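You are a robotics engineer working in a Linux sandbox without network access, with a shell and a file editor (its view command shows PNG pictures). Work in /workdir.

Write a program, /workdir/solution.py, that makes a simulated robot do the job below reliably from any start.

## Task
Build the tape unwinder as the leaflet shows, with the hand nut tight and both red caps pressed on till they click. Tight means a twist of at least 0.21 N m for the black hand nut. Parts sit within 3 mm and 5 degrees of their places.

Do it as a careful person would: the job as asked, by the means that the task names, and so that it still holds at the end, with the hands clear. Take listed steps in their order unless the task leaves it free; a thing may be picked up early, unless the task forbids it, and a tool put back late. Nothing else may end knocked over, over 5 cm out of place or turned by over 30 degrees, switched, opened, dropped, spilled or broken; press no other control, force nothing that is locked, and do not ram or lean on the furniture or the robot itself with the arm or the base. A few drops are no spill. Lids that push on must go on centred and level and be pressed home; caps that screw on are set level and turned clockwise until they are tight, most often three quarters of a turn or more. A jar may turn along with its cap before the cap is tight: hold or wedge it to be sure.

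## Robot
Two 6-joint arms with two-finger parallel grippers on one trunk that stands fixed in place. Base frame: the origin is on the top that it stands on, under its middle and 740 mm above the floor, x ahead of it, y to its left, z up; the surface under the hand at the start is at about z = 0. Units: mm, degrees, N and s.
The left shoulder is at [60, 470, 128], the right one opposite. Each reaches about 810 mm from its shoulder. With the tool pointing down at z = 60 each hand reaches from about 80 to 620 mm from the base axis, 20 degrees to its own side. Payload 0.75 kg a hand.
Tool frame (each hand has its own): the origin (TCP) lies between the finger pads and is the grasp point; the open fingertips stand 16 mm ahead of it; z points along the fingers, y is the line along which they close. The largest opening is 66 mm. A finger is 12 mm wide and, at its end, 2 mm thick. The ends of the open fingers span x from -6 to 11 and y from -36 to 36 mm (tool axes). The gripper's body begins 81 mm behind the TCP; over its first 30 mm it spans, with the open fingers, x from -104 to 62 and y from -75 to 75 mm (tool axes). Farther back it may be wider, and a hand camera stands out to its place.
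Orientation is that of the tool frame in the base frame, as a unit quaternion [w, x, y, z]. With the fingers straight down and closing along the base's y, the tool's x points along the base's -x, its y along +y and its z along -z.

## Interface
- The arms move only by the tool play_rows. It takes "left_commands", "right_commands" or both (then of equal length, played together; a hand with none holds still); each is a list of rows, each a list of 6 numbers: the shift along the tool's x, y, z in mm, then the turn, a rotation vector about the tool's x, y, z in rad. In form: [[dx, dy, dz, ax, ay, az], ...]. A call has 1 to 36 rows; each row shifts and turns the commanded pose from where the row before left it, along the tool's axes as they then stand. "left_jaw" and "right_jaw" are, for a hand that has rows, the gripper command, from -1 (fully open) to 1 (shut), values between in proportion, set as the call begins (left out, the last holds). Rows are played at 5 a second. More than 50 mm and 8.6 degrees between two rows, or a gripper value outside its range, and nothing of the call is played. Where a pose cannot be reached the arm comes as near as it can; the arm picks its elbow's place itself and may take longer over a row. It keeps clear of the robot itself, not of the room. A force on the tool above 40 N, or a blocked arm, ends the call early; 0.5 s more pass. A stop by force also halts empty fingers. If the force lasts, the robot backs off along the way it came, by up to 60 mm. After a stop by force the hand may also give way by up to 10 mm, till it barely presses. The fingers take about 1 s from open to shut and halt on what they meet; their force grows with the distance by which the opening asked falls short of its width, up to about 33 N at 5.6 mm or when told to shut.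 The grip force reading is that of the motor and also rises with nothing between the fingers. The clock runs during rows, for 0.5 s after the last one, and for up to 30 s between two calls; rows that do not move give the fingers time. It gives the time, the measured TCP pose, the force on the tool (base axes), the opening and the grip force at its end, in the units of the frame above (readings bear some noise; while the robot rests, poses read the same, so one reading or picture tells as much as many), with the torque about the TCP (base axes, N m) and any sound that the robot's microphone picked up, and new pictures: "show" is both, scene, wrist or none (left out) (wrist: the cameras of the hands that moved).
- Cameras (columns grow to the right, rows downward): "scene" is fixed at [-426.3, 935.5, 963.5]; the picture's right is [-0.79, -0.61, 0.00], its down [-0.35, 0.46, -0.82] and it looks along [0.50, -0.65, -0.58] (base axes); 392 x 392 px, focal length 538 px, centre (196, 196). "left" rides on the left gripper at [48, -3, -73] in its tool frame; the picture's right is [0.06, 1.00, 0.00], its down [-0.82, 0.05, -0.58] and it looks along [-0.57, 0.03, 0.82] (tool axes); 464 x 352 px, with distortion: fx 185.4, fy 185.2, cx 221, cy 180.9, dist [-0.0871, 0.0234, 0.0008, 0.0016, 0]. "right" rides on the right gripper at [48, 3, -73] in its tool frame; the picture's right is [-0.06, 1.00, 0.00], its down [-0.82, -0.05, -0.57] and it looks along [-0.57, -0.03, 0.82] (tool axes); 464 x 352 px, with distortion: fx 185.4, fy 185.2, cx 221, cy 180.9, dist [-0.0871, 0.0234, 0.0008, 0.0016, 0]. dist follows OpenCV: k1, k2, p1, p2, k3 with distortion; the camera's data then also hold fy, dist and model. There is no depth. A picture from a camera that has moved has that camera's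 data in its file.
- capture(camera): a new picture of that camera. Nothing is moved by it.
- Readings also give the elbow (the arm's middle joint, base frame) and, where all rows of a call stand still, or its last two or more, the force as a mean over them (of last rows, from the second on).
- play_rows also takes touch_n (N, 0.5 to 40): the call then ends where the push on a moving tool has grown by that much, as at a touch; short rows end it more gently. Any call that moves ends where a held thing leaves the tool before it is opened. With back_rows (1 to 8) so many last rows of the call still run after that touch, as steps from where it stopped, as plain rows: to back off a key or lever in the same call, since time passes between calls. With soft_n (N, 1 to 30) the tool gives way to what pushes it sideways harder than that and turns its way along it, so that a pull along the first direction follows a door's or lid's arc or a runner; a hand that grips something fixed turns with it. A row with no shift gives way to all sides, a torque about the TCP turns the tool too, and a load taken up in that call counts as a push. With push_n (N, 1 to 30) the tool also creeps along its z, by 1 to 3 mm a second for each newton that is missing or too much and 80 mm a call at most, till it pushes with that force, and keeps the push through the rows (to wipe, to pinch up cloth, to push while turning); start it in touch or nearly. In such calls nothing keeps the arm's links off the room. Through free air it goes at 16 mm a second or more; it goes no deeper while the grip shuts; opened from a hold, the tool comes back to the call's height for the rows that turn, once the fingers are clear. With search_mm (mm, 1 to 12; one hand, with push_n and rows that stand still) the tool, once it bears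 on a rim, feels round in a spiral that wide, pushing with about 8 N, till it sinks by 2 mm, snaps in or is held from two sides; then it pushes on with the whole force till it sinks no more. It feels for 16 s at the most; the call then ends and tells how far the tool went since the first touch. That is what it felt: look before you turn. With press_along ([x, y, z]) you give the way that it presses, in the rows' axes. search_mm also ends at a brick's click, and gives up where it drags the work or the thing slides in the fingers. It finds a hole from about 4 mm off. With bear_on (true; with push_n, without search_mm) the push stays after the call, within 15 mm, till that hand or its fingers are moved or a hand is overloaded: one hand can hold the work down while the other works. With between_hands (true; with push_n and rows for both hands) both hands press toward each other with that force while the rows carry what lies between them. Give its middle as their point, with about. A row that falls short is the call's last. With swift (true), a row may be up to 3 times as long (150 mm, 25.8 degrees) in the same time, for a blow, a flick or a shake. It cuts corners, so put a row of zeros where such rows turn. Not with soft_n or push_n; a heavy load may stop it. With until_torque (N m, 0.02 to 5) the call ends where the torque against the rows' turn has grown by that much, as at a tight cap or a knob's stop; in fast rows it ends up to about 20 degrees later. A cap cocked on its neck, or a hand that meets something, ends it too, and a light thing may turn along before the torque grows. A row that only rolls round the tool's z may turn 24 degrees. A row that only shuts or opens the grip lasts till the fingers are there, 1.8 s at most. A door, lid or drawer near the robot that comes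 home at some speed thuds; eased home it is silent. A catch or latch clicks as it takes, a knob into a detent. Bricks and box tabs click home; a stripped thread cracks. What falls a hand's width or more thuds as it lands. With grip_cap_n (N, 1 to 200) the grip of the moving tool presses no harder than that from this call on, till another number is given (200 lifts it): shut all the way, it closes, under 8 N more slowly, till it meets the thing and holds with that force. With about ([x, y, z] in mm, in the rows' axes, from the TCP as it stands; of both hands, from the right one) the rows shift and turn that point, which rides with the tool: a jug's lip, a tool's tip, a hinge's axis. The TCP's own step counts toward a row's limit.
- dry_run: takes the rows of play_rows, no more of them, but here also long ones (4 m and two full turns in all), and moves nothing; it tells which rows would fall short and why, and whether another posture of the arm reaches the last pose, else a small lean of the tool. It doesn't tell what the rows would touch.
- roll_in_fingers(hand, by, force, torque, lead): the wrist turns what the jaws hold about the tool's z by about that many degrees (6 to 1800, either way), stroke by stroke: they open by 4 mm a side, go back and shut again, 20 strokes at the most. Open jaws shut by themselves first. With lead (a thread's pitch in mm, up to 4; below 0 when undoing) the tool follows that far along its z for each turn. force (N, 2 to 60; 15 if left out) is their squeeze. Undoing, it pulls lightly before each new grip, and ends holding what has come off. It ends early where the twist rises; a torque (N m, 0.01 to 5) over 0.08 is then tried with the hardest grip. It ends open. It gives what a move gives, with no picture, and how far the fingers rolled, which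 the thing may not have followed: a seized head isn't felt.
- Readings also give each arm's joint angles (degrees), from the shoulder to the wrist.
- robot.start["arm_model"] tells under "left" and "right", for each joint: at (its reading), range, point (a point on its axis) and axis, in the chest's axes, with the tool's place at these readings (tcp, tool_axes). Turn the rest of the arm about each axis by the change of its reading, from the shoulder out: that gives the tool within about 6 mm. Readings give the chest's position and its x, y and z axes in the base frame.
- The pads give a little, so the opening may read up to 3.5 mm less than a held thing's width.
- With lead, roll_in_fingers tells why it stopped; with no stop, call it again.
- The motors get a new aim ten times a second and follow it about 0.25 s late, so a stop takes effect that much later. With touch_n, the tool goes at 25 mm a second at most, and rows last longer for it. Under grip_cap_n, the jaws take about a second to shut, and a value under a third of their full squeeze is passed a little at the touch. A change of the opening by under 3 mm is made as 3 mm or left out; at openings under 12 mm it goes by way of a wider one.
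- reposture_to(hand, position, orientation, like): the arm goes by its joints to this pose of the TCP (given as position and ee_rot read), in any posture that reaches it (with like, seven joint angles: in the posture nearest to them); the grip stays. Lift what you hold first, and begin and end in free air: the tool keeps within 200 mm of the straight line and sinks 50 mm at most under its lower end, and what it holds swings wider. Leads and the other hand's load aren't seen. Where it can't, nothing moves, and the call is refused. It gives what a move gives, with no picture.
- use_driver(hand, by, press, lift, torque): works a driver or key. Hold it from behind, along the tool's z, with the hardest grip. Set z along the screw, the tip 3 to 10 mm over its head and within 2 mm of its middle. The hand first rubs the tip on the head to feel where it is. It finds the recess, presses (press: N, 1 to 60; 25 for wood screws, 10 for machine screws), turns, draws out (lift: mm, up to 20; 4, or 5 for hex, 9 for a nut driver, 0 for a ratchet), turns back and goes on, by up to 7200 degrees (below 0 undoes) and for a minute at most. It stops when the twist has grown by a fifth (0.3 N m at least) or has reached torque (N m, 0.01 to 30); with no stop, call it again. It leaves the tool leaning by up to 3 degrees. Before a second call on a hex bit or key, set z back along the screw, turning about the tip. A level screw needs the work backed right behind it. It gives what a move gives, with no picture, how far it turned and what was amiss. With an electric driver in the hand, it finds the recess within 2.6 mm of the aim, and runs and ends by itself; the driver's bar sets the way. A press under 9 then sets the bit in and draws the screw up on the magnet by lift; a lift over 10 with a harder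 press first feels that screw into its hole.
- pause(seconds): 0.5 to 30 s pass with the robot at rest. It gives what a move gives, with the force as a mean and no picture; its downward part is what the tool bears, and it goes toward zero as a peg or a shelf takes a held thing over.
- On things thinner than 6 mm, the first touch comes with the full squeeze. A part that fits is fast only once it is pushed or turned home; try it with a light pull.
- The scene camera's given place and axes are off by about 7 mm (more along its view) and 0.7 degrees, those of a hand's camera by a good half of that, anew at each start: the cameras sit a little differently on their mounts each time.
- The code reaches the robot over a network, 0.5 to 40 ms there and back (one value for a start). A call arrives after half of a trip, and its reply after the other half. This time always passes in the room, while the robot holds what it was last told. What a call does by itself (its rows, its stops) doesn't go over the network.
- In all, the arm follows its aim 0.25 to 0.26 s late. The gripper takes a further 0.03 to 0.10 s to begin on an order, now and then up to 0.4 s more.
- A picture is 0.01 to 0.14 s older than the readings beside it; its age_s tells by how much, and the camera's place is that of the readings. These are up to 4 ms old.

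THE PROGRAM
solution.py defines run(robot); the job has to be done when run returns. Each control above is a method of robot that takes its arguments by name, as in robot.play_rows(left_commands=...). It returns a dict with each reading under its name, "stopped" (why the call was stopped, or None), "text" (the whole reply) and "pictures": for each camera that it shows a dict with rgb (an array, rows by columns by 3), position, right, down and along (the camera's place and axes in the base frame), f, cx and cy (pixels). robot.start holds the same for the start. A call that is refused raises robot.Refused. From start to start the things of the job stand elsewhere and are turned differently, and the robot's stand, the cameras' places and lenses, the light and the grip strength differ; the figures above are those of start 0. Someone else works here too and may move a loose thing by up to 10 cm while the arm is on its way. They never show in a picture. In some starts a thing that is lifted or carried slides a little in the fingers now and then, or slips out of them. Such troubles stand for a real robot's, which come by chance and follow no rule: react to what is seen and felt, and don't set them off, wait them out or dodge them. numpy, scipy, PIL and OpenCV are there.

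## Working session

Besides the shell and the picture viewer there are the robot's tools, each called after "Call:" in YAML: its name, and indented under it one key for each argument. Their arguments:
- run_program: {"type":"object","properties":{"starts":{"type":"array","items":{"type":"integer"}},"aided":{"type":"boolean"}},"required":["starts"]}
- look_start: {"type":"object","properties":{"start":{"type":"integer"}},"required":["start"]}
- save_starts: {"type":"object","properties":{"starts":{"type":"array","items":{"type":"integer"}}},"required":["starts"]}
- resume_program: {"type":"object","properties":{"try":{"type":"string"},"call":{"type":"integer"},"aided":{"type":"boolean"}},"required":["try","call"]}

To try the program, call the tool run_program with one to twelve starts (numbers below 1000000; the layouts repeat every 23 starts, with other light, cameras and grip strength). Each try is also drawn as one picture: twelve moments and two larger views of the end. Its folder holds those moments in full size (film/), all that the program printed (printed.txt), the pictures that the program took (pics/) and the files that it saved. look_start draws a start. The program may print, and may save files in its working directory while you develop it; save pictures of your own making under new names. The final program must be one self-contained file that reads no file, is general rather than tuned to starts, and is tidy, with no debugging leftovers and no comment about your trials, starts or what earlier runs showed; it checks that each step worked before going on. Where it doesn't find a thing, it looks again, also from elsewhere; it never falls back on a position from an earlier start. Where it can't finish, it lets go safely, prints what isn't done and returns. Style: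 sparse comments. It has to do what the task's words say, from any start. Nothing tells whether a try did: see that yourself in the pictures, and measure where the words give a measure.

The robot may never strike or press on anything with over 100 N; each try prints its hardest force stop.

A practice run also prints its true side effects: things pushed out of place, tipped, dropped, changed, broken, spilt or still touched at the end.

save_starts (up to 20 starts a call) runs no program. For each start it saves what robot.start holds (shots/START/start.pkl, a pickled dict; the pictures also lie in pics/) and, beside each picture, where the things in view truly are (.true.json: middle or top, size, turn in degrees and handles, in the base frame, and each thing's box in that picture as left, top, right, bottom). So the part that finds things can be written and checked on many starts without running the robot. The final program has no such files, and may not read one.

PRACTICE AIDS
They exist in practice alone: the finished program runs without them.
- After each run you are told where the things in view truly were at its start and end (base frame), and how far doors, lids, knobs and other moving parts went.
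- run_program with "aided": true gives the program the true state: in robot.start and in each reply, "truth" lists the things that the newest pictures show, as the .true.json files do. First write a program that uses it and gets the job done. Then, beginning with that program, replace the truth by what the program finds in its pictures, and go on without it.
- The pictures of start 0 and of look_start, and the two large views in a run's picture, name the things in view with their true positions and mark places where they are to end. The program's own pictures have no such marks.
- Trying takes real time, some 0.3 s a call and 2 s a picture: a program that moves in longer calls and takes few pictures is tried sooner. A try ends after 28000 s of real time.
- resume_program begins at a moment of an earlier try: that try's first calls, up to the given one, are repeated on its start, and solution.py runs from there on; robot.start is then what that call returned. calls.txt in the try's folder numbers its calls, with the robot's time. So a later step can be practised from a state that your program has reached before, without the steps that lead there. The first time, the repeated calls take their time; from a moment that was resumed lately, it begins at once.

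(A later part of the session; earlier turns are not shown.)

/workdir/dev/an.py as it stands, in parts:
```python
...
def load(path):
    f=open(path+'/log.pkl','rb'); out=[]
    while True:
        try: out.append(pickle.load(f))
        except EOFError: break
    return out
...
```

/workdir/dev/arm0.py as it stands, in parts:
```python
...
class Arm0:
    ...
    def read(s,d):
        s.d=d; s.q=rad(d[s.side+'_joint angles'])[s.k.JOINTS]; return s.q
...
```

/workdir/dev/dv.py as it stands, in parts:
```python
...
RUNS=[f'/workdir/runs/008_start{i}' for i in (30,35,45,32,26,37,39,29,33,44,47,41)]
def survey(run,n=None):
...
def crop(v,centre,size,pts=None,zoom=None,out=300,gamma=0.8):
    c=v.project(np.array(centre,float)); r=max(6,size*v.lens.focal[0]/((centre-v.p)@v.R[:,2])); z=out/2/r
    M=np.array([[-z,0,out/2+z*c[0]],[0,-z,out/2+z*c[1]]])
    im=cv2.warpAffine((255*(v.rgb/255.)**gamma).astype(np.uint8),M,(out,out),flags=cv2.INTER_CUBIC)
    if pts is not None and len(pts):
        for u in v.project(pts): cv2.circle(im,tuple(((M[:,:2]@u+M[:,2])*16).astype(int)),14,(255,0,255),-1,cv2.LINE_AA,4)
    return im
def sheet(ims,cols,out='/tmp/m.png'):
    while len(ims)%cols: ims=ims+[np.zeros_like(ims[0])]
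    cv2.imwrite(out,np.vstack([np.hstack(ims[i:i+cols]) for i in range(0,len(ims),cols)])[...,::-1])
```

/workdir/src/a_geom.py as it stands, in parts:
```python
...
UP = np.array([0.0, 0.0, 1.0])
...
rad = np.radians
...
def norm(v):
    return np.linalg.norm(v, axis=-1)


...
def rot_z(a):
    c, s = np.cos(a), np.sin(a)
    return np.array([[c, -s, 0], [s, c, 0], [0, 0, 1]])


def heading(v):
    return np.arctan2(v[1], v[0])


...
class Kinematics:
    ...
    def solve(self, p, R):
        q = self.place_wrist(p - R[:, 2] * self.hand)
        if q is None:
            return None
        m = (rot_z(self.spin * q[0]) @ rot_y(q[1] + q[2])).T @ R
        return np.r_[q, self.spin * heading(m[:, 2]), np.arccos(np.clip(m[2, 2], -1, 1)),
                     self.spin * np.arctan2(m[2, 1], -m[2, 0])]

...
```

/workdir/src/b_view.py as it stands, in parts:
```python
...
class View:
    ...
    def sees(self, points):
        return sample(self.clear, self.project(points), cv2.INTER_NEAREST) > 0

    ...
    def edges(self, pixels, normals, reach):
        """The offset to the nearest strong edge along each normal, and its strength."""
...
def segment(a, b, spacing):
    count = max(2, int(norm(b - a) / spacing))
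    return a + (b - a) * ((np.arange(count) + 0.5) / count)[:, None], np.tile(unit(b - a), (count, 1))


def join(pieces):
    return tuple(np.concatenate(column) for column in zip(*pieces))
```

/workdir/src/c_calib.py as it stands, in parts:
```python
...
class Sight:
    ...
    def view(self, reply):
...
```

```bash
cd /workdir && cat src/b_view.py src/c_calib.py
```

```text
class Lens:
    def __init__(self, picture):
        self.focal = np.array([picture["f"], picture.get("fy", picture["f"])])
        self.centre = np.array([picture["cx"], picture["cy"]]) - 0.5
        self.dist = np.array(picture.get("dist", np.zeros(5)), float)

    def project(self, points):
        depth = np.maximum(points[..., 2], 1e-3)
        x, y = np.clip(points[..., 0] / depth, -2, 2), np.clip(points[..., 1] / depth, -2, 2)
        k1, k2, p1, p2, k3 = self.dist
        r = x * x + y * y
        gain = 1 + r * (k1 + r * (k2 + r * k3))
        bent = np.stack([x * gain + 2 * p1 * x * y + p2 * (r + 2 * x * x),
                         y * gain + 2 * p2 * x * y + p1 * (r + 2 * y * y)], -1)
        return bent * self.focal + self.centre

    def rays(self, pixels):
        pixels = np.asarray(pixels, float)
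        rays = np.ones(pixels.shape[:-1] + (3,))
        rays[..., :2] = (pixels - self.centre) / self.focal
        for _ in range(10):
            rays[..., :2] += (pixels - self.project(rays)) / self.focal
        return unit(rays)


def sample(image, pixels, mode=cv2.INTER_LINEAR):
    flat = pixels.reshape(-1, 2).astype(np.float32)
    padded = np.zeros((len(flat) // 256 + 1, 256, 2), np.float32)
    padded.reshape(-1, 2)[:len(flat)] = flat
    values = cv2.remap(image, padded, None, mode, borderMode=cv2.BORDER_REPLICATE)
    return values.reshape(-1, *image.shape[2:])[:len(flat)].reshape(pixels.shape[:-1] + image.shape[2:])


class View:
    """A picture with the camera's place (p) and axes (R); `clear` marks what the fingers leave free."""

    def __init__(self, rgb, lens, p=None, R=None):
        self.rgb, self.lens, self.p, self.R = rgb, lens, p, R
        self.image = cv2.GaussianBlur(rgb.astype(np.float32), (0, 0), 0.6)
        self.clear = np.pad(np.ones((rgb.shape[0] - 8, rgb.shape[1] - 8), np.uint8), 4)

    def project(self, points):
        return self.lens.project((points - self.p) @ self.R)

    def rays(self, pixels):
        return self.lens.rays(pixels) @ self.R.T

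    def sees(self, points):
        return sample(self.clear, self.project(points), cv2.INTER_NEAREST) > 0

    def on_plane(self, pixels, height):
        rays = self.rays(pixels)
        return self.p + rays * ((height - self.p[2]) / np.minimum(rays[..., 2], -1e-3))[..., None]

    def outline(self, points, tangents):
        """Pixels, their normals, and how fast each point's shift moves it along its normal."""
        pixels = self.project(points + np.vstack([np.zeros(3), np.eye(3) * 0.01])[:, None])
        slope = (pixels[1:] - pixels[0]) * 100
        along = unit(np.einsum("knc,nk->nc", slope, tangents))
        normals = np.c_[along[:, 1], -along[:, 0]]
        return pixels[0], normals, np.einsum("knc,nc->nk", slope, normals)

    def edges(self, pixels, normals, reach):
        """The offset to the nearest strong edge along each normal, and its strength."""
        steps = np.arange(-np.ceil(reach * 2) - 2, np.ceil(reach * 2) + 3) * 0.5
        line = pixels[:, None] + normals[:, None] * steps[:, None]
        along = np.c_[-normals[:, 1], normals[:, 0]][:, None] * 0.7
        profile = (sample(self.image, line + along, cv2.INTER_CUBIC) + sample(self.image, line - along, cv2.INTER_CUBIC))
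        strength = norm(profile[:, 2:] - profile[:, :-2]) / 2
        before, here, after = strength[:, :-2], strength[:, 1:-1], strength[:, 2:]
        worth = np.sqrt(here) * (here >= before) * (here > after) * np.exp(-0.5 * (steps[2:-2] / (0.7 * reach)) ** 2)
        at = np.arange(len(pixels)), worth.argmax(1)
        bend = np.minimum(before[at] - 2 * here[at] + after[at], -1e-6)
        offset = steps[2:-2][at[1]] + 0.25 * np.clip((before[at] - after[at]) / bend, -1, 1)
        return offset, here[at] * (worth[at] > 0)

    def equations(self, points, tangents, pivot, reach):
        """Normal equations for the shift and turn about `pivot` that bring an outline onto its edges."""
        if len(points) < 4:
            return np.zeros((6, 6)), np.zeros(6)
        pixels, normals, slope = self.outline(points, tangents)
        offset, strength = self.edges(pixels, normals, reach)
        weight = strength ** 2 / (strength ** 2 + 8 ** 2) / (1 + (offset / (0.3 * reach)) ** 2) ** 2 / 0.5 ** 2
        jacobian = np.c_[slope, np.cross(points - pivot, slope)]
        return jacobian.T @ (jacobian * weight[:, None]), jacobian.T @ (offset * weight)

    def agreement(self, pixels, normals):
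        """From 0 to 1 for each point: whether an edge runs along the outline there."""
        along = np.stack([-normals[..., 1], normals[..., 0]], -1)
        a, b, c, d = sample(self.image, pixels + 0.6 * np.stack([normals, -normals, along, -along]))
        across, lengthwise = norm(a - b) ** 2, norm(c - d) ** 2
        return across / (across + 6 * lengthwise + 9 ** 2)


def segment(a, b, spacing):
    count = max(2, int(norm(b - a) / spacing))
    return a + (b - a) * ((np.arange(count) + 0.5) / count)[:, None], np.tile(unit(b - a), (count, 1))


def join(pieces):
    return tuple(np.concatenate(column) for column in zip(*pieces))


# The outline of a finger as the hand camera sees it: far edge, tip, near edge (tool axes, y from the pad).
FINGER = np.array([[-16.15, 4.07, -24.0], [-1.55, 0.0, 16.3], [8.1, 0.46, 17.96], [15.43, 18.2, -20.0]])
FINGER_KNUCKLE = np.array([18.6, 25.9, -36.5])


def finger_outline(width):
    pieces = []
    for side in (1, -1):
        corners = (FINGER + [0, width / 2, 0]) * [1, side, 1]
        for a, b in zip(corners, corners[1:]):
            pieces.append(segment(a + unit(b - a) * 1.2, b - unit(b - a) * 1.2, 1.0))
    return join(pieces)


def camera_axes(picture):
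    return Rotation.from_matrix(np.array([picture["right"], picture["down"], picture["along"]]).T).as_matrix()


class Sight:
    """Where a hand and its camera truly are, given what the motors read."""

    def __init__(self, start, side):
        self.side, self.kin = side, Kinematics(start, side)
        picture = start["pictures"][side]
        self.lens = Lens(picture)
        rows, columns = picture["rgb"].shape[:2]
        self.pixel_rays = self.lens.rays(np.stack(np.meshgrid(np.arange(columns), np.arange(rows)), -1))
        self.offsets = np.zeros(6)
        self.stated_mount = self.mount_in(start)
        self.mount = self.stated_mount

    def read_joints(self, reply):
        return rad(reply[self.side + "_joint angles"])[Kinematics.JOINTS]

    def mount_in(self, reply):
        p, R = self.kin.pose(self.read_joints(reply))
        picture = reply["pictures"][self.side]
        return (picture["position"] - p) @ R, R.T @ camera_axes(picture)

    def average_mount(self, replies):
        mounts = [self.mount_in(reply) for reply in replies]
        self.stated_mount = (np.mean([p for p, _ in mounts], 0),
                             Rotation.from_matrix([R for _, R in mounts]).mean().as_matrix())
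        self.mount = self.stated_mount

    def view(self, reply):
        picture = reply["pictures"][self.side]
        view = View(picture["rgb"], self.lens)
        view.sight, view.width = self, reply[self.side + "_grip_width"]
        # The camera's stated place has more digits than the joint readings.
        R = camera_axes(picture) @ self.stated_mount[1].T
        view.q = self.kin.solve(picture["position"] - R @ self.stated_mount[0], R)
        if view.q is None or np.abs(view.q - self.read_joints(reply)).max() > rad(1):
            view.q = self.read_joints(reply)
        self.place(view)
        view.clear = view.clear * self.past_fingers(view.width)
        return view

    def place(self, view):
        view.tool = p, R = self.kin.pose(view.q + self.offsets)
        view.p, view.R = p + R @ self.mount[0], R @ self.mount[1]

    def past_fingers(self, width, margin=0.012):
        eye, axes = self.mount
        covered = np.zeros(self.pixel_rays.shape[:2], bool)
        for side in (1, -1):
            far, tip_far, tip_near, near, knuckle, outward, inside = (
                np.vstack([FINGER, FINGER_KNUCKLE, FINGER_KNUCKLE + [0, 30, 0], [2, 14, -30]])
                + [0, width / 2, 0]) * [1, side, 1] - eye

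            def within(a, b):
                normal = unit(np.cross(a, b))
                return self.pixel_rays @ (normal @ axes * np.sign(normal @ inside)) > -margin

            covered |= within(far, tip_far) & ((within(tip_far, tip_near) & within(tip_near, near))
                                               | (within(knuckle, outward) & ~within(tip_near, near)))
        return ~covered

    def fit_mount(self, fingers):
        """Finds the camera's place from the fingers in a picture whose background is averaged away."""
        eye, axes = self.mount
        points, tangents = finger_outline(fingers.width)
        fingers.p, fingers.R = eye, axes
        _, normals, _ = fingers.outline(points, tangents)
        shifts = np.array(list(itertools.product(np.arange(-16, 16.1, 1.0), repeat=3)))
        few = slice(None, None, 4)
        pixels = fingers.project(points[few] - shifts[:, None])
        shade = np.minimum(fingers.image.max(2), 130)
        step = sample(shade, pixels + 2 * normals[few]) - sample(shade, pixels - 2 * normals[few])
        fingers.p = eye + shifts[np.abs(step).mean(1).argmax()]
        for reach in (3, 3, 2, 2):
            H, g = fingers.equations(points, tangents, fingers.p, reach)
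            fingers.p = fingers.p - np.linalg.solve(H[:3, :3] + np.eye(3), g[:3])
        self.mount = fingers.p, axes


def match_features(views):
    """Pairs of views, and the rays in which both see the same spot."""
    sift = cv2.SIFT_create(nfeatures=900, contrastThreshold=0.015, enable_precise_upscale=True)
    found = {}
    for i, view in enumerate(views):
        grey = cv2.cvtColor(view.rgb, cv2.COLOR_RGB2GRAY)
        spots, marks = sift.detectAndCompute(grey, cv2.erode(view.clear, np.ones((9, 9))))
        if len(spots) > 10:
            found[i] = view.lens.rays([spot.pt for spot in spots]), np.sqrt(marks / marks.sum(1, keepdims=True))
    pairs = []
    for i, j in itertools.combinations(found, 2):
        likeness = found[i][1] @ found[j][1].T
        best = likeness.argmax(1)
        second, first = np.sqrt(np.maximum(2 - 2 * np.partition(likeness, -2, 1)[:, -2:], 0)).T
        good = np.flatnonzero((first < 0.75 * second) & (likeness.argmax(0)[best] == np.arange(len(best))))
        if len(good) >= 6 and norm(views[i].p - views[j].p) > 20:
            pairs.append((np.full(len(good), i), np.full(len(good), j), found[i][0][good], found[j][0][best[good]]))
    if not pairs:
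        raise Trouble("the hand cameras show nothing to calibrate on")
    return join(pairs)


def calibrate(sights, replies):
    """Solves for the joint offsets and camera mounts of both arms; returns the views and a point cloud."""
    views, fingers = [], []
    for sight in sights:
        mine = [reply for reply in replies if sight.side in reply["pictures"]]
        sight.average_mount(mine)
        average = View(np.mean([reply["pictures"][sight.side]["rgb"] for reply in mine], 0), sight.lens)
        average.width = np.median([reply[sight.side + "_grip_width"] for reply in mine])
        sight.fit_mount(average)
        fingers.append(average)
        views += [sight.view(reply) for reply in mine]
    first, second, rays_a, rays_b = match_features(views)
    spread = np.tile(np.r_[rad([1, 0.5, 0.5, 3, 3, 3]), [5] * 3, rad([0.3] * 3)], 2)
    x = np.concatenate([np.r_[s.offsets, s.mount[0] - s.stated_mount[0], 0, 0, 0] for s in sights])
    for iteration in range(18):
        effect = np.zeros((len(views), 6, 24))
        for i, view in enumerate(views):
            at = 12 * sights.index(view.sight)
            effect[i, :, at:at + 6] = view.sight.kin.jacobian(view.q + view.sight.offsets, view.p)
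            effect[i, :3, at + 6:at + 9] = effect[i, 3:, at + 9:at + 12] = view.tool[1]
        places, axes = np.array([v.p for v in views]), np.array([v.R for v in views])
        a, b = np.einsum("nij,nj->ni", axes[first], rays_a), np.einsum("nij,nj->ni", axes[second], rays_b)
        base, across = places[second] - places[first], np.cross(a, b)
        scale = sights[0].lens.focal[0] / np.hypot(norm(np.cross(base, a)), norm(np.cross(base, b)))
        miss = np.sum(base * across, 1) * scale
        jacobian = scale[:, None] * (
            np.einsum("nk,nkx->nx", np.c_[-across, np.cross(a, np.cross(b, base))], effect[first])
            + np.einsum("nk,nkx->nx", np.c_[across, np.cross(b, np.cross(base, a))], effect[second]))
        tolerance = max(0.4, 10 * 0.7 ** iteration)
        weight = 1 / (1 + (miss / tolerance) ** 2) ** 2 / (1.5 * tolerance) ** 2
        H = jacobian.T @ (jacobian * weight[:, None]) + np.diag(spread ** -2)
        g = jacobian.T @ (weight * miss) + x / spread ** 2
        for k, (sight, average) in enumerate(zip(sights, fingers)):
            average.p, average.R = sight.mount
            finger_H, finger_g = average.equations(*finger_outline(average.width), average.p, 2)
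            H[12 * k + 6:12 * k + 12, 12 * k + 6:12 * k + 12] += finger_H
            g[12 * k + 6:12 * k + 12] += finger_g
        x -= np.linalg.solve(H, g)
        for sight, mine in zip(sights, x.reshape(2, 12)):
            sight.offsets = mine[:6].copy()
            sight.mount = sight.stated_mount[0] + mine[6:9], turn(mine[9:]) @ sight.stated_mount[1]
        for view in views:
            view.sight.place(view)
    good = np.abs(miss) < 0.4
    if good.sum() < 300:
        raise Trouble("the hand cameras could not be calibrated")
    good &= norm(across) > 0.2
    depth = np.sum(np.cross(base, b) * across, 1)[good] / norm(across[good]) ** 2
    return views, (places[first][good] + a[good] * depth[:, None])[depth > 0]
```

```bash
cd /workdir && cat dev/dv.py dev/an.py dev/log0.py dev/arm0.py dev/e5.py dev/mont.py
```

```text
import sys,pickle,time,glob,os; sys.path.insert(0,'/workdir/dev')
from an import load
import numpy as np
np.set_printoptions(precision=2,suppress=True,linewidth=200)
for f in sorted(glob.glob('/workdir/src/*.py')): exec(compile(open(f).read(),f,'exec'))
RUNS=[f'/workdir/runs/008_start{i}' for i in (30,35,45,32,26,37,39,29,33,44,47,41)]
def survey(run,n=None):
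    L=load(run); s=L[0][2]; S=[Sight(s,h) for h in ('left','right')]; truth={}
    for n_,k,d in L:
        for t in d.get('truth',[]): truth[(t['name'],tuple(np.round(np.array(t['centre'])/10)))]=t
    rep=[d for n_,k,d in L[1:] if d.get('pictures') and all(d[h+'_grip_width']>65 for h in d['pictures'])][:n]
    cf=run+'/cal.pkl'
    if os.path.exists(cf):
        c,cloud=pickle.load(open(cf,'rb'))
        for si,x in zip(S,c): si.offsets,si.mount,si.stated_mount=x
        V=[si.view(r) for si in S for r in rep if si.side in r['pictures']]
    else:
        V,cloud=calibrate(S,rep); pickle.dump(([(si.offsets,si.mount,si.stated_mount) for si in S],cloud),open(cf,'wb'))
    return S,V,cloud,list(truth.values())
def crop(v,centre,size,pts=None,zoom=None,out=300,gamma=0.8):
    c=v.project(np.array(centre,float)); r=max(6,size*v.lens.focal[0]/((centre-v.p)@v.R[:,2])); z=out/2/r
    M=np.array([[-z,0,out/2+z*c[0]],[0,-z,out/2+z*c[1]]])
    im=cv2.warpAffine((255*(v.rgb/255.)**gamma).astype(np.uint8),M,(out,out),flags=cv2.INTER_CUBIC)
    if pts is not None and len(pts):
        for u in v.project(pts): cv2.circle(im,tuple(((M[:,:2]@u+M[:,2])*16).astype(int)),14,(255,0,255),-1,cv2.LINE_AA,4)
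    return im
def sheet(ims,cols,out='/tmp/m.png'):
    while len(ims)%cols: ims=ims+[np.zeros_like(ims[0])]
    cv2.imwrite(out,np.vstack([np.hstack(ims[i:i+cols]) for i in range(0,len(ims),cols)])[...,::-1])
import sys; sys.path.insert(0,'/workdir/dev')
from lib0 import *
def load(path):
    f=open(path+'/log.pkl','rb'); out=[]
    while True:
        try: out.append(pickle.load(f))
        except EOFError: break
    return out
IDX=[0,1,3,4,5,6]
def poe(m,q):
    R=np.eye(3); t=np.zeros(3)
    for k,i in enumerate(IDX):
        a=np.array(m['axis'][i]); a/=np.linalg.norm(a); p=np.array(m['point'][i])
        Ri=ex(a*np.radians(q[k]-m['at'][i])); t=t+R@(p-Ri@p); R=R@Ri
    return R@np.array(m['tcp'])+t+[0,0,128], R@np.array(m['tool_axes']).T
def camR(c): return np.array([c['right'],c['down'],c['along']]).T
class Logged:
    def __init__(s,r):
        s.r=r; s.start=r.start; s.Refused=r.Refused; s.f=open('log.pkl','wb'); s.put('start',{},r.start)
    def put(s,n,k,d):
        pickle.dump((n,k,d),s.f); s.f.flush()
    def __getattr__(s,n):
        f=getattr(s.r,n)
        def g(**k):
            d=f(**k); s.put(n,k,d); return d
        return g
import pickle
class Arm0:
    def __init__(s,robot,side):
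        s.r=robot; s.side=side; s.k=Kinematics(robot.start,side); s.cmd=s.read(robot.start)
    def read(s,d):
        s.d=d; s.q=rad(d[s.side+'_joint angles'])[s.k.JOINTS]; return s.q
    def play(s,path,still=0,jaw=None,**k):
        rows=[]; p,R=s.k.pose(s.cmd)
        for q in path:
            p2,R2=s.k.pose(q); rows.append([*map(float,R.T@(p2-p)),*map(float,turn_vector(R.T@R2))]); p,R=p2,R2
        rows+=[[0.]*6]*still
        if jaw is not None: k[s.side+'_jaw']=jaw
        while len(rows)>36:
            s.r.play_rows(**{s.side+'_commands':rows[:30]}); rows=rows[30:]
        d=s.r.play_rows(**{s.side+'_commands':rows},**k)
        if path: s.cmd=path[-1]
        s.read(d); return d
    def to(s,q,**k):
        n=1
        while True:
            path=s.k.sweep(s.cmd,q,n); P=[s.k.pose(x) for x in [s.cmd]+path]
            if all(norm(a[0]-b[0])<45 and norm(turn_vector(a[1].T@b[1]))<rad(8) for a,b in zip(P,P[1:])): break
            n+=1
        return s.play(path,**k)
SURVEY=[ # reach, azimuth toward the middle, height, yaw, pitch, roll
 (330,20,210,25,25,0),(440,45,190,-45,20,12),(300,65,230,-50,30,-15),(400,68,170,-25,10,15),(450,20,180,50,15,-10),(230,35,170,0,15,10),
 (200,-15,200,0,-8,0),(210,40,200,0,-10,0),(210,92,200,-10,-8,0),(350,80,200,-15,-10,0),(350,45,200,15,-10,0),(340,0,200,-10,-10,0),
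 (470,-5,200,0,-5,0),(460,28,200,-15,-5,0),(470,52,200,10,-5,0),(540,60,200,0,12,0)]
def survey_q(k,e):
    r,az,z,yaw,pitch,roll=e; a=k.spin*rad(az)
    return k.solve(np.array([k.shoulder[0]+r*np.cos(a),k.shoulder[1]+r*np.sin(a),z]),tool_frame(a+k.spin*rad(yaw),rad(pitch),rad(roll)))
def run(robot):
    robot=Logged(robot)
    L=Arm0(robot,'left'); R=Arm0(robot,'right')
    park=(260,0,260,0,0,0)
    R.to(survey_q(R.k,park))
    for A in (L,R):
        for e in SURVEY:
            d=A.to(survey_q(A.k,e),still=2,show='wrist')
            if d['stopped'] or np.abs(A.q-A.cmd).max()>rad(2.5): print(A.side,e,d['stopped'],np.degrees(A.q-A.cmd).round(1))
        A.to(survey_q(A.k,(300,0,150,0,-10,0)),still=2,show='wrist')
        A.play([],still=5,jaw=0.2,show='wrist')
        A.to(survey_q(A.k,park),jaw=-1)
import sys,glob
from PIL import Image, ImageDraw
def mont(fs,cols=3,scale=1,out='/tmp/m.png',rot=True,crop=None):
    ims=[]
    for f in fs:
        im=Image.open(f).convert('RGB')
        if rot and 'scene' not in f: im=im.rotate(180)
        if crop: im=im.crop(crop)
        if scale!=1: im=im.resize((int(im.width*scale),int(im.height*scale)),Image.LANCZOS)
        ImageDraw.Draw(im).text((2,2),f.split('/')[-1][:-4],fill=(255,255,0))
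        ims.append(im)
    w=max(i.width for i in ims);h=max(i.height for i in ims)
    W=Image.new('RGB',(w*cols,h*((len(ims)+cols-1)//cols)))
    for i,im in enumerate(ims): W.paste(im,((i%cols)*w,(i//cols)*h))
    W.save(out)
if __name__=='__main__':
    mont(sys.argv[3:],int(sys.argv[1]),float(sys.argv[2]))
```

```bash
cd /workdir && ls start0/pics runs/006_start0 runs/006_start0/pics | head -80 && cat start0/pics/000_scene.true.json 2>/dev/null | head -50; ls shots/0 shots/0/pics; python3 -c "
import json
for t in json.load(open('shots/0/pics/000_scene.true.json')) if isinstance(json.load(open('shots/0/pics/000_scene.true.json')),list) else json.load(open('shots/0/pics/000_scene.true.json')).items(): print(t)"
```

```text
runs/006_start0:
cal.pkl
calls.txt
film
film.png
log.pkl
pics
printed.txt
sfm_left.pkl
sfm_right.pkl
solution.py

runs/006_start0/pics:
000_left.json
000_left.png
000_right.json
000_right.png
000_scene.json
000_scene.png
002_right.json
002_right.png
003_right.json
003_right.png
005_right.json
005_right.png
006_right.json
006_right.png
007_right.json
007_right.png
009_right.json
009_right.png
010_right.json
010_right.png
011_right.json
011_right.png
012_right.json
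012_right.png
014_right.json
014_right.png
015_right.json
015_right.png
016_right.json
016_right.png
018_right.json
018_right.png
019_right.json
019_right.png
020_right.json
020_right.png
022_right.json
022_right.png
023_right.json
023_right.png
024_right.json
024_right.png
026_right.json
026_right.png
027_right.json
027_right.png
028_right.json
028_right.png
029_right.json
029_right.png
031_right.json
031_right.png
032_right.json
032_right.png
033_right.json
033_right.png
034_right.json
034_right.png
036_right.json
036_right.png
037_right.json
037_right.png
038_right.json
038_right.png
039_right.json
039_right.png
042_right.json
shots/0:
pics
start.pkl

shots/0/pics:
000_left.json
000_left.png
000_left.true.json
000_right.json
000_right.png
000_right.true.json
000_scene.json
000_scene.png
000_scene.true.json
('time_s', 0.0)
('things', [{'name': 'unwinder base', 'centre': [303.0, -33.0, 55.0], 'size': [220.0, 120.0, 110.0], 'yaw': -91.0, 'tilt': 0, 'foot_top_z': [0.0, 110.0], 'box': [174, 192, 240, 248]}, {'name': 'cork brake ring', 'centre': [381.0, 412.0, 6.0], 'size': [46.0, 46.0, 12.0], 'yaw': 128.0, 'tilt': 0, 'foot_top_z': [0.0, 12.0], 'box': [51, 294, 71, 311]}, {'name': 'blue flange', 'centre': [236.0, 400.0, 20.0], 'size': [116.0, 116.0, 27.0], 'yaw': -143.0, 'tilt': 7, 'foot_top_z': [-3.0, 43.0], 'box': [82, 306, 133, 350]}, {'name': 'film roll', 'centre': [411.0, 318.0, 23.0], 'size': [110.0, 110.0, 30.0], 'yaw': -89.0, 'tilt': 0, 'foot_top_z': [8.0, 38.0], 'box': [58, 251, 104, 290]}, {'name': 'black flange', 'centre': [451.0, -424.0, 21.0], 'size': [116.0, 116.0, 25.0], 'yaw': -16.0, 'tilt': 0, 'foot_top_z': [8.0, 33.0], 'box': [219, 141, 253, 159]}, {'name': 'spacer collar', 'centre': [410.0, -139.0, 6.0], 'size': [24.0, 24.0, 12.0], 'yaw': 92.0, 'tilt': 0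, 'foot_top_z': [0.0, 12.0], 'box': [190, 190, 198, 197]}, {'name': 'guide roller', 'centre': [212.0, -189.0, 16.0], 'size': [26.0, 26.0, 32.0], 'yaw': -40.0, 'tilt': 0, 'foot_top_z': [0.0, 32.0], 'box': [253, 200, 262, 214]}, {'name': 'guide roller', 'centre': [284.0, -219.0, 20.0], 'size': [26.0, 26.0, 32.0], 'yaw': 3.0, 'tilt': 20, 'foot_top_z': [-1.0, 40.0], 'box': [238, 186, 247, 199]}, {'name': 'black hand nut', 'centre': [272.0, -307.0, 17.0], 'size': [29.0, 29.0, 18.0], 'yaw': -179.0, 'tilt': 0, 'foot_top_z': [8.0, 26.0], 'box': [257, 177, 267, 186]}, {'name': 'post cap', 'centre': [220.0, -464.0, 16.0], 'size': [18.0, 18.0, 16.0], 'yaw': -3.0, 'tilt': 0, 'foot_top_z': [8.0, 24.0], 'box': [298, 164, 304, 170]}, {'name': 'post cap', 'centre': [276.0, -451.0, 16.0], 'size': [18.0, 18.0, 16.0], 'yaw': -77.0, 'tilt': 0, 'foot_top_z': [8.0, 24.0], 'box': [281, 160, 287, 166]}, {'name': 'roller kit board', 'centre': [329.0, -367.0, 4.0], 'size': [280.0, 260.0, 8.0], 'yaw': -77.0, 'tilt': 0, 'foot_top_z': [0.0, 8.0], 'box': [203, 146, 307, 204]}, {'name': 'flange kit board', 'centre': [349.0, 247.0, 4.0], 'size': [280.0, 260.0, 8.0], 'yaw': -89.0, 'tilt': 0, 'foot_top_z': [0.0, 8.0], 'box': [43, 233, 193, 317]}, {'name': 'anti-static t-shirt', 'centre': [602.0, 372.0, 44.0], 'corners': [[686.0, 271.0, 2.0], [665.0, 448.0, 61.0], [511.0, 443.0, 3.0], [538.0, 225.0, 7.0]], 'top_z': 144.0, 'own_corners': [[508.0, 364.0, 4.0], [613.0, 392.0, 2.0], [521.0, 243.0, 12.0], [532.0, 432.0, 1.0]], 'lies_open': 0.12, 'neck': [712.0, 340.0, 5.0], 'box': [0, 206, 76, 286]}])
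```

View /workdir/start0/pics/000_scene.png

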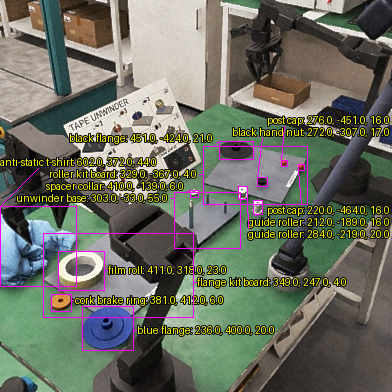

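```bash
cd /workdir && cat > /tmp/t1.py <<'E'
exec(open('/workdir/dev/dv.py').read())
S,V,cloud,truth=survey('/workdir/runs/006_start0')
b=[t for t in truth if t['name']=='unwinder base'][0]; print(b)
c=np.array(b['centre'])
vs=[v for v in V if v.sees(c[None])[0]]
vs.sort(key=lambda v:norm(v.p-c))
print(len(vs),[int(norm(v.p-c)) for v in vs])
sheet([crop(v,c,130,out=450) for v in vs[:9]],3)
E
python3 /tmp/t1.py
```

```text
{'name': 'unwinder base', 'centre': [303.0, -33.0, 55.0], 'size': [220.0, 120.0, 110.0], 'yaw': -91.0, 'tilt': 0, 'foot_top_z': [0.0, 110.0]}
40 [196, 210, 214, 218, 239, 255, 257, 260, 261, 266, 267, 268, 268, 270, 271, 272, 276, 280, 284, 284, 292, 292, 299, 301, 313, 318, 324, 325, 341, 343, 363, 363, 364, 364, 369, 370, 372, 401, 407, 411]
```

View /tmp/m.png

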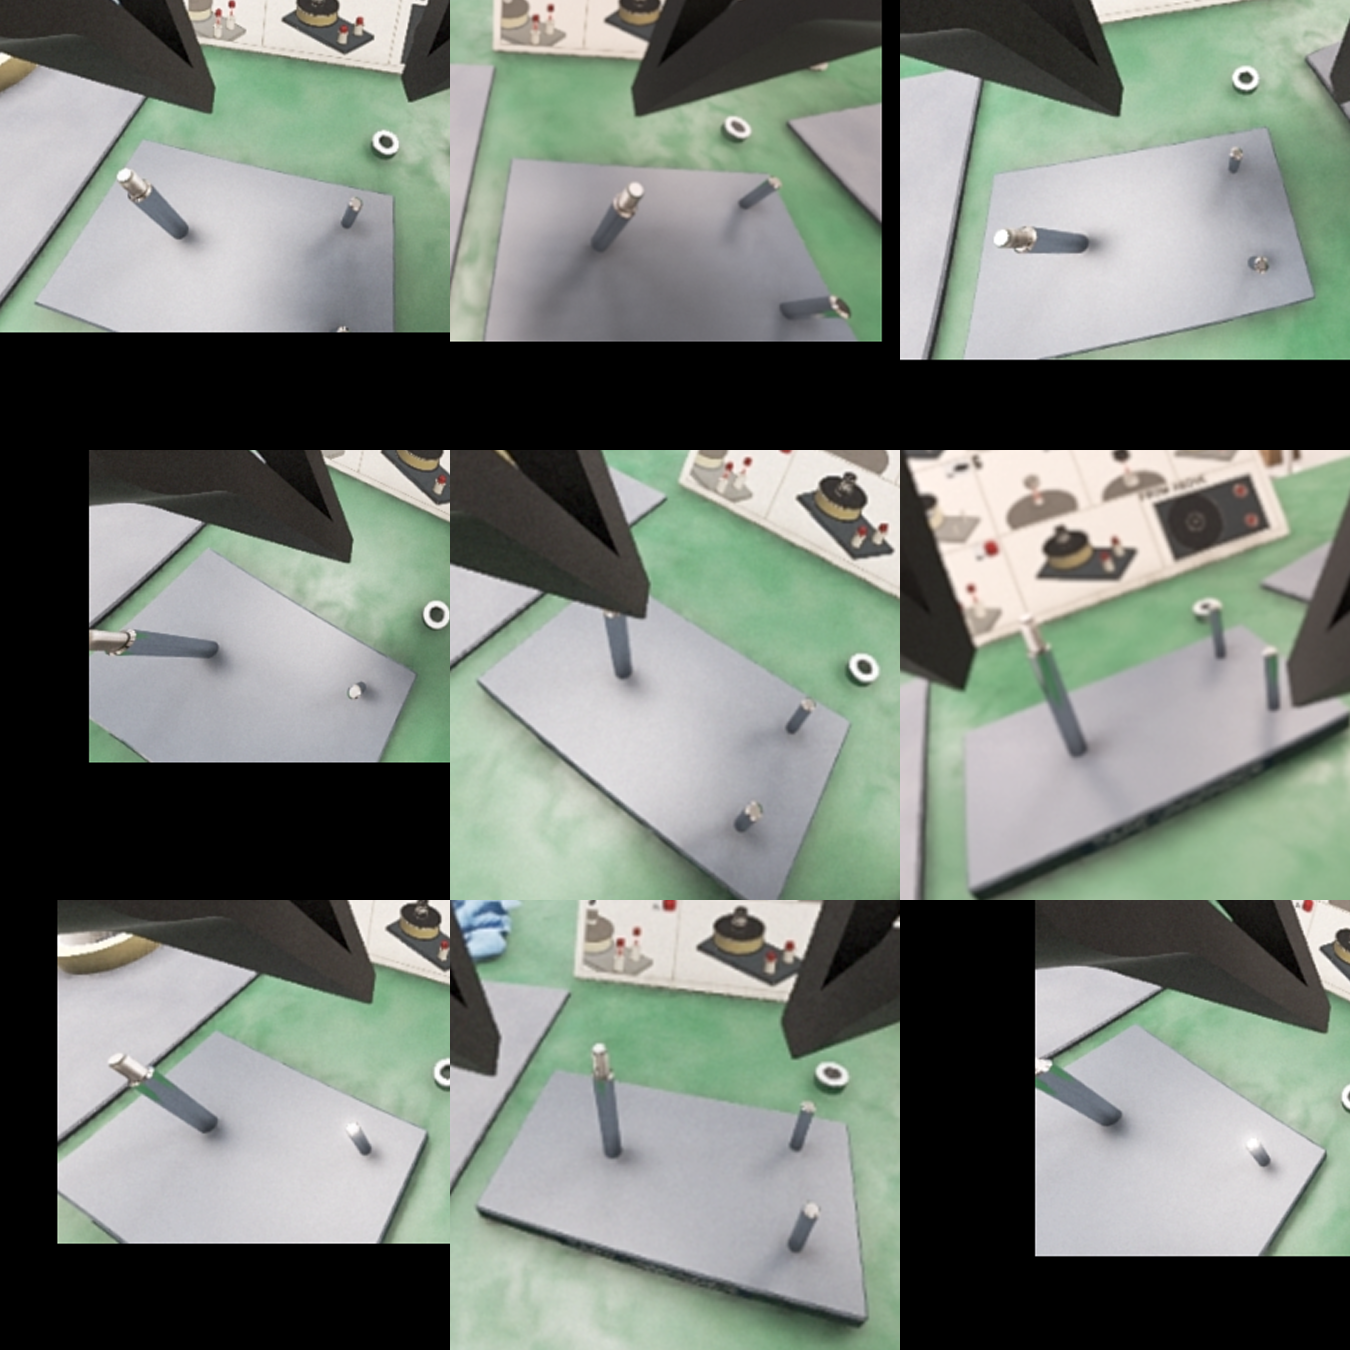

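```bash
cd /workdir && cat > src/d_shape.py <<'E'


def circle(centre, radius, spacing):
    count = int(np.clip(2 * np.pi * radius / spacing, 16, 90))
    a = np.arange(count) * 2 * np.pi / count
    return (centre + radius * np.c_[np.cos(a), np.sin(a), 0 * a]), np.c_[-np.sin(a), np.cos(a), 0 * a]


def within_radius(start, way, radius):
    """The stretch of each ray that lies within a radius of the z axis."""
    a, b = np.sum(way[:, :2] ** 2, 1) + 1e-9, np.sum(start[:, :2] * way[:, :2], 1)
    root = np.sqrt(np.maximum(b * b - a * (np.sum(start[:, :2] ** 2, 1) - radius ** 2), 0))
    return (-b - root) / a, (-b + root) / a


def within_slab(start, way, low, high):
    a, b = (low - start) / (way + 1e-9), (high - start) / (way + 1e-9)
    return np.minimum(a, b), np.maximum(a, b)


class Turned:
    """A round thing: sections (radius, top) stacked on a foot, with a bore (radius, depth) from below."""

    def __init__(self, sections, bore=0.0, foot=(0, 0, 0), blind=False):
        self.foot, self.bore, self.blind = np.array(foot, float), bore, blind
        tops = [top for _, top in sections]
        self.sections = [(radius, bottom, top) for (radius, top), bottom in zip(sections, [0] + tops)]
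        self.radius, self.height = max(radius for radius, _ in sections), tops[-1]

    def outline(self, eye, spacing):
        pieces = []
        toward = eye - self.foot
        for radius, bottom, top in self.sections:
            pieces += [circle(self.foot + UP * z, radius, spacing) for z in (bottom, top)]
            if norm(toward[:2]) > 1.5 * radius:
                for side in (1, -1):
                    rim = self.foot + rot_z(heading(toward) + side * np.arccos(radius / norm(toward[:2])))[:, 0] * radius
                    pieces.append(segment(rim + UP * bottom, rim + UP * top, spacing))
        if self.bore:
            pieces += [circle(self.foot + UP * z, self.bore, spacing) for z in (0, self.height)[:2 - self.blind]]
        return join(pieces)

    def hides(self, points, eye, grow=-0.05):
        start, way = points - self.foot, eye - points
        hole = within_radius(start, way, 0 if self.blind else max(self.bore - grow, 0))
        hidden = np.zeros(len(points), bool)
        for radius, bottom, top in self.sections:
            a, b = within_radius(start, way, radius + grow)
            c, d = within_slab(start[:, 2], way[:, 2], bottom - grow, top + grow)
            enter, leave = np.maximum(np.maximum(a, c), 0), np.minimum(np.minimum(b, d), 1)
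            hidden |= (enter < leave) & ((enter < hole[0]) | (leave > hole[1]))
        return hidden


class Plate:
    def __init__(self, length, width, bottom, top):
        self.low, self.high = np.array([-length / 2, -width / 2, bottom]), np.array([length / 2, width / 2, top])

    def outline(self, eye, spacing):
        corners = self.high * [[1, 1, 1], [-1, 1, 1], [-1, -1, 1], [1, -1, 1]]
        return join([segment(a, b, 2 * spacing) for a, b in zip(corners, np.roll(corners, 1, 0))])

    def hides(self, points, eye, grow=-0.05):
        enter, leave = within_slab(points, eye - points, self.low - grow, self.high + grow)
        return np.maximum(enter.max(1), 0) < np.minimum(leave.min(1), 1)


class Thing:
    """Shapes at a place (p) with axes (R)."""

    def __init__(self, shapes, p, R):
        self.shapes, self.p, self.R = shapes, np.array(p, float), R

    def hides(self, points, eye, grow=-0.05):
        points, eye = (points - self.p) @ self.R, (eye - self.p) @ self.R
        return np.any([shape.hides(points, eye, grow) for shape in self.shapes], 0)

    def outline(self, view, others=()):
        """The points of its edges that the view can see, and their directions."""
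        spacing = 2.5 * norm(view.p - self.p) / view.lens.focal[0]
        points, tangents = join([shape.outline((view.p - self.p) @ self.R, spacing) for shape in self.shapes])
        points, tangents = self.p + points @ self.R.T, tangents @ self.R.T
        seen = view.sees(points) & ~self.hides(points, view.p)
        for other in others:
            if other is not self:
                seen &= ~other.hides(points, view.p, 1.5)
        return points[seen], tangents[seen]
E
cat > dev/dims.py <<'E'
exec(open('/workdir/dev/dv.py').read())
def fit_dims(make,x0,views,prior,pose_shift=2.0,its=(4,4,3,2,2,1.5,1.5,1.5),others=(),verbose=False):
    """make(x)->Thing; per-view nuisance shift; numeric derivative by nearest-edge correspondences"""
    x=np.array(x0,float); x0=x.copy(); prior=np.array(prior,float); sh=np.zeros((len(views),3))
    for reach in its:
        n=len(x); H=np.diag(prior**-2.); g=(x0-x)*prior**-2.; per=[]
        for i,v in enumerate(views):
            def raw(x,sp):
                t=make(x); P=[];T=[]
                for s in t.shapes:
                    a,b=s.outline((v.p-sh[i]-t.p)@t.R,sp); P.append(a);T.append(b)
                return t,t.p+sh[i]+np.vstack(P)@t.R.T,np.vstack(T)@t.R.T
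            t=make(x); sp=2*norm(v.p-t.p)/185
            t,P,T=raw(x,sp)
            ok=v.sees(P)&~t.hides(P-sh[i],v.p-sh[i])
            if ok.sum()<8: per.append(None); continue
            D=[]
            for k in range(n):
                for e in (1e-4,-1e-4,1e-6):
                    y=x.copy(); y[k]+=e; Q=raw(y,sp)[1]
                    if len(Q)==len(P): break
                D.append((Q-P)[ok]/e if len(Q)==len(P) else 0*P[ok])
            pix,nor,sl=v.outline(P[ok],T[ok]); off,st=v.edges(pix,nor,reach)
            w=st**2/(st**2+64)/(1+(off/(0.3*reach))**2)**2/0.25
            J=np.einsum('knc,nc->nk',np.array(D),sl)
            A=sl.T@(sl*w[:,None])+np.eye(3)/pose_shift**2; B=sl.T@(J*w[:,None]); b=sl.T@(w*off)-sh[i]/pose_shift**2
            Ai=np.linalg.inv(A); H+=J.T@(J*w[:,None])-B.T@Ai@B; g+=J.T@(w*off)-B.T@Ai@b; per.append((Ai,B,b))
        dx=np.linalg.solve(H,g); x+=dx
        for i,p in enumerate(per):
            if p: sh[i]+=p[0]@(p[2]-p[1]@dx)
    return x,np.sqrt(np.diag(np.linalg.inv(H))),sh
E
cat > /tmp/t2.py <<'E'
exec(open('/workdir/dev/dims.py').read())
def make(x):
    px,py,pz,yaw,L,W,top,sx,sr,sh,tr,tt,qx,qy,qr,qh=x
    return Thing([Plate(L,W,0,top),Turned([(sr,sh-top),(tr,tt-top)],foot=(sx,0,top)),Turned([(qr,qh-top)],foot=(qx,qy,top)),Turned([(qr,qh-top)],foot=(qx,-qy,top))],(px,py,pz),rot_z(rad(yaw)))
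for run in ['/workdir/runs/006_start0','/workdir/runs/006_start2']+RUNS[:6]:
    S,V,cloud,truth=survey(run)
    b=[t for t in truth if t['name']=='unwinder base'][0]
    c=np.array(b['centre'])
    vs=[v for v in V if v.sees(c[None])[0] and norm(v.p-c)<380]
    x0=[c[0],c[1],0,b['yaw'],220,120,12,-45,6,92,4,110,75,32,4,54]
    x,sd,sh=fit_dims(make,x0,vs,[3,3,3,2,1,1,.01,5,1,4,1,4,5,4,1,4])
    print(len(vs),x[:4]-x0[:4],x[4:],sh.std(0))
    if run.endswith('006_start0'):
        ims=[]
        for v,s in sorted(zip(vs,sh),key=lambda a:norm(a[0].p-c))[:9]:
            t=make(x); t.p+=s; ims.append(crop(v,c,110,t.outline(v)[0],out=450))
        sheet(ims,3)
E
python3 /tmp/t2.py
```

```text
37 [-2.05  0.54  3.52  0.02] [218.95 119.06  12.   -41.62   5.8   88.16   3.07 105.43  75.41  32.27   3.76  52.62] [0.85 0.9  1.65]
35 [ 1.03 -0.03  4.09  0.88] [219.29 119.11  12.   -43.28   5.86  87.96   3.71 105.04  75.41  32.22   3.83  48.66] [1.42 1.46 1.5 ]
8 [1.59 1.6  2.14 0.4 ] [219.93 118.85  12.   -40.89   5.84  86.57   3.49 106.44  75.5   32.24   3.8   46.19] [0.64 0.6  0.9 ]
7 [-0.63  0.34  2.15  0.7 ] [221.08 119.22  12.   -41.88   5.32  87.32   3.61 107.03  75.02  32.31   3.7   53.35] [1.21 1.63 2.04]
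10 [-1.54 -1.22  2.04 -0.69] [219.78 119.21  12.   -44.59   5.91  89.75   3.16 108.17  75.32  32.15   3.62  53.54] [0.65 0.63 0.89]
11 [ 0.83 -1.17  1.51  0.2 ] [219.39 122.89  12.   -45.78   5.55  88.85   2.9  106.91  75.36  31.76   3.3   51.21] [1.5  1.73 2.56]
8 [ 1.08 -0.05  2.67  0.31] [220.18 120.07  12.   -40.71   5.81  88.9    3.05 106.92  75.91  32.4    3.79  48.75] [2.31 2.77 3.18]
8 [1.81 0.52 1.62 0.15] [219.54 119.27  12.   -43.43   5.84  88.2    3.11 106.97  75.18  32.36   3.76  47.78] [0.99 0.94 1.62]
```

View /tmp/m.png

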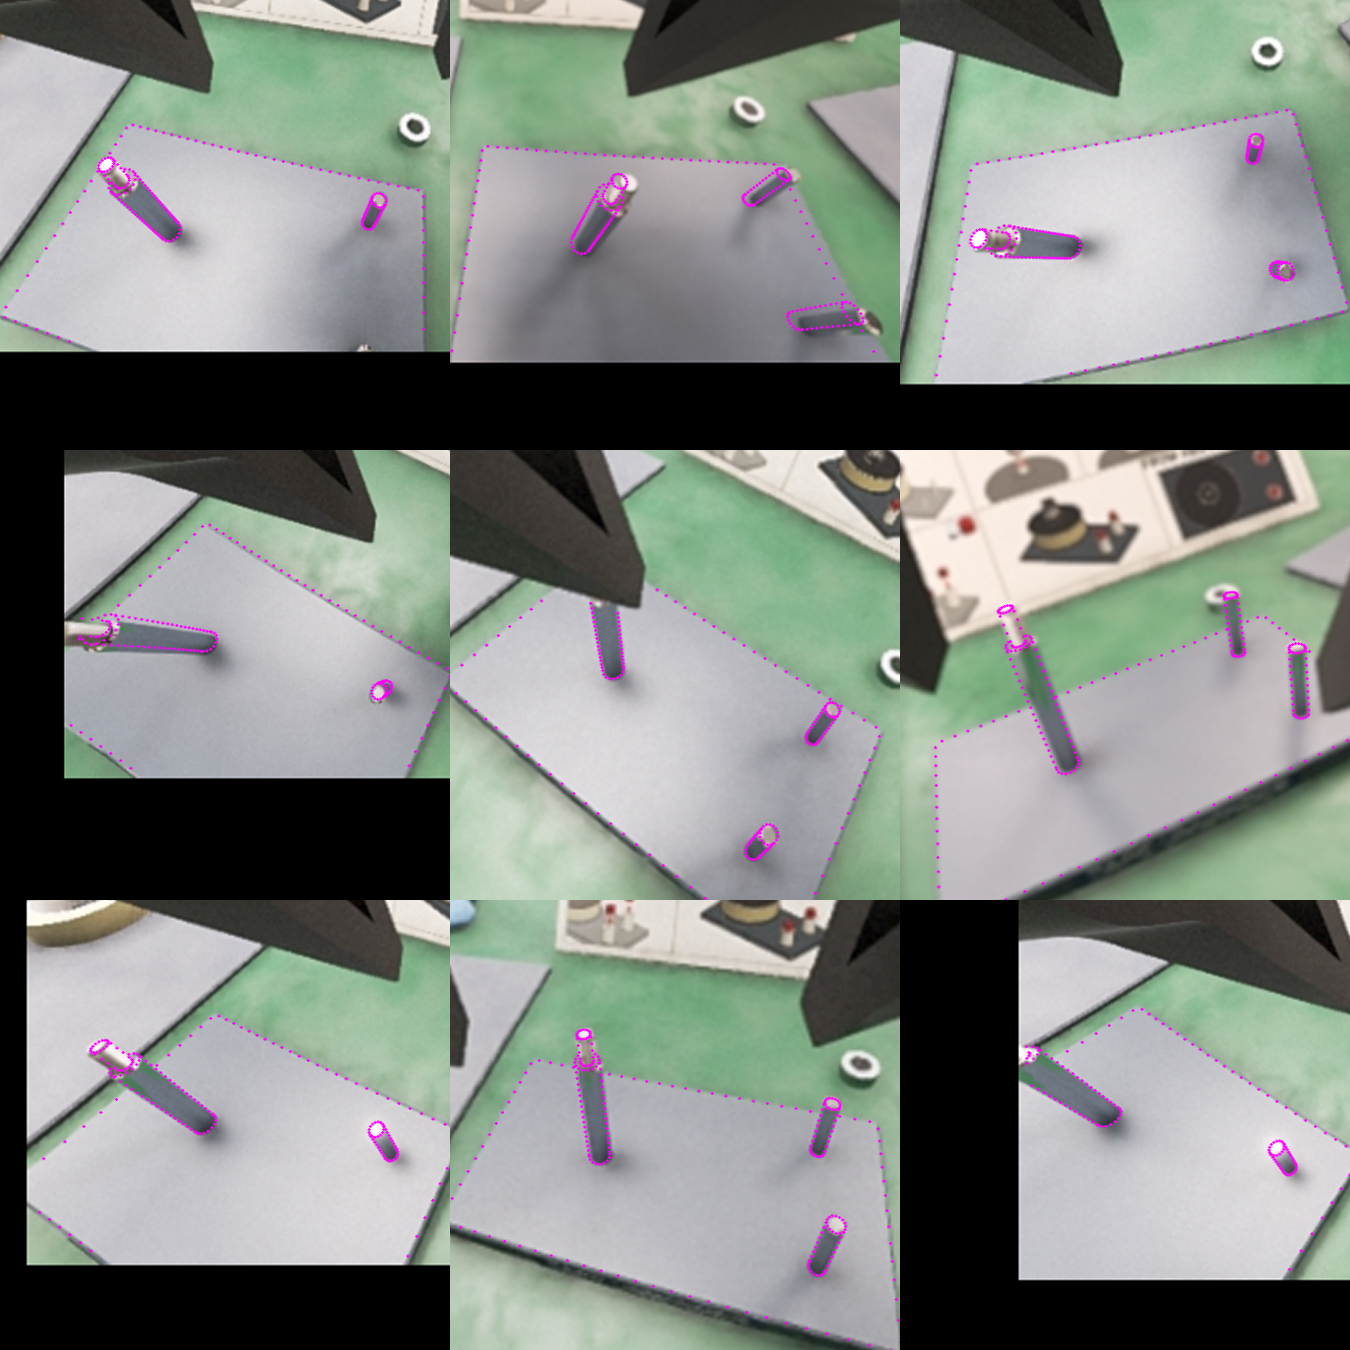

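```bash
cd /workdir && sed -i 's/220,120,12,-45,6,92,4,110,75,32,4,54/220,120,15.5,-40,6,91,4,110,75,32,4,57/; s/\[3,3,3,2,1,1,.01,5,1,4,1,4,5,4,1,4\])/[3,3,3,2,1,1,.01,5,1,4,1,4,5,4,1,4],its=(5,5,4,4,3,3,3,2,2,2,1.5,1.5,1.5))/' /tmp/t2.py && python3 /tmp/t2.py
```

```text
37 [-2.47  0.84  1.17  0.12] [219.38 118.79  15.5  -40.5    5.8   89.9    3.18 109.57  75.64  32.29   3.82  56.8 ] [0.56 1.13 1.32]
35 [1.47 0.38 1.74 0.91] [218.84 118.25  15.5  -40.24   5.88  90.08   3.7  109.28  75.53  32.22   3.94  56.68] [0.92 1.44 1.08]
8 [ 1.45  1.65 -0.87  0.44] [219.63 118.65  15.5  -40.83   5.84  89.68   3.4  109.85  75.36  32.22   3.76  57.09] [0.58 0.54 0.97]
7 [-0.5   2.09 -0.49  0.72] [219.48 118.39  15.5  -40.81   5.75  89.23   3.2  109.65  74.53  32.14   3.67  57.15] [0.51 2.19 1.48]
10 [-1.93 -1.35 -0.52 -0.53] [219.97 118.47  15.5  -40.11   5.81  91.18   3.11 110.06  75.53  32.18   3.7   56.81] [0.42 0.68 0.79]
11 [ 2.88 -2.46 -0.71 -0.  ] [219.2  118.33  15.5  -40.25   5.9   90.98   3.13 109.75  75.31  32.12   3.78  56.74] [0.34 1.05 1.05]
8 [ 2.56 -0.34 -1.35  0.45] [218.95 118.06  15.5  -39.44   5.86  91.24   3.23 110.48  75.37  32.29   3.87  56.74] [0.81 1.66 1.71]
8 [ 1.99  0.19 -0.74  0.1 ] [219.39 118.35  15.5  -40.87   5.78  89.19   3.57 109.74  75.09  32.24   3.81  56.93] [0.74 0.75 0.89]
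```

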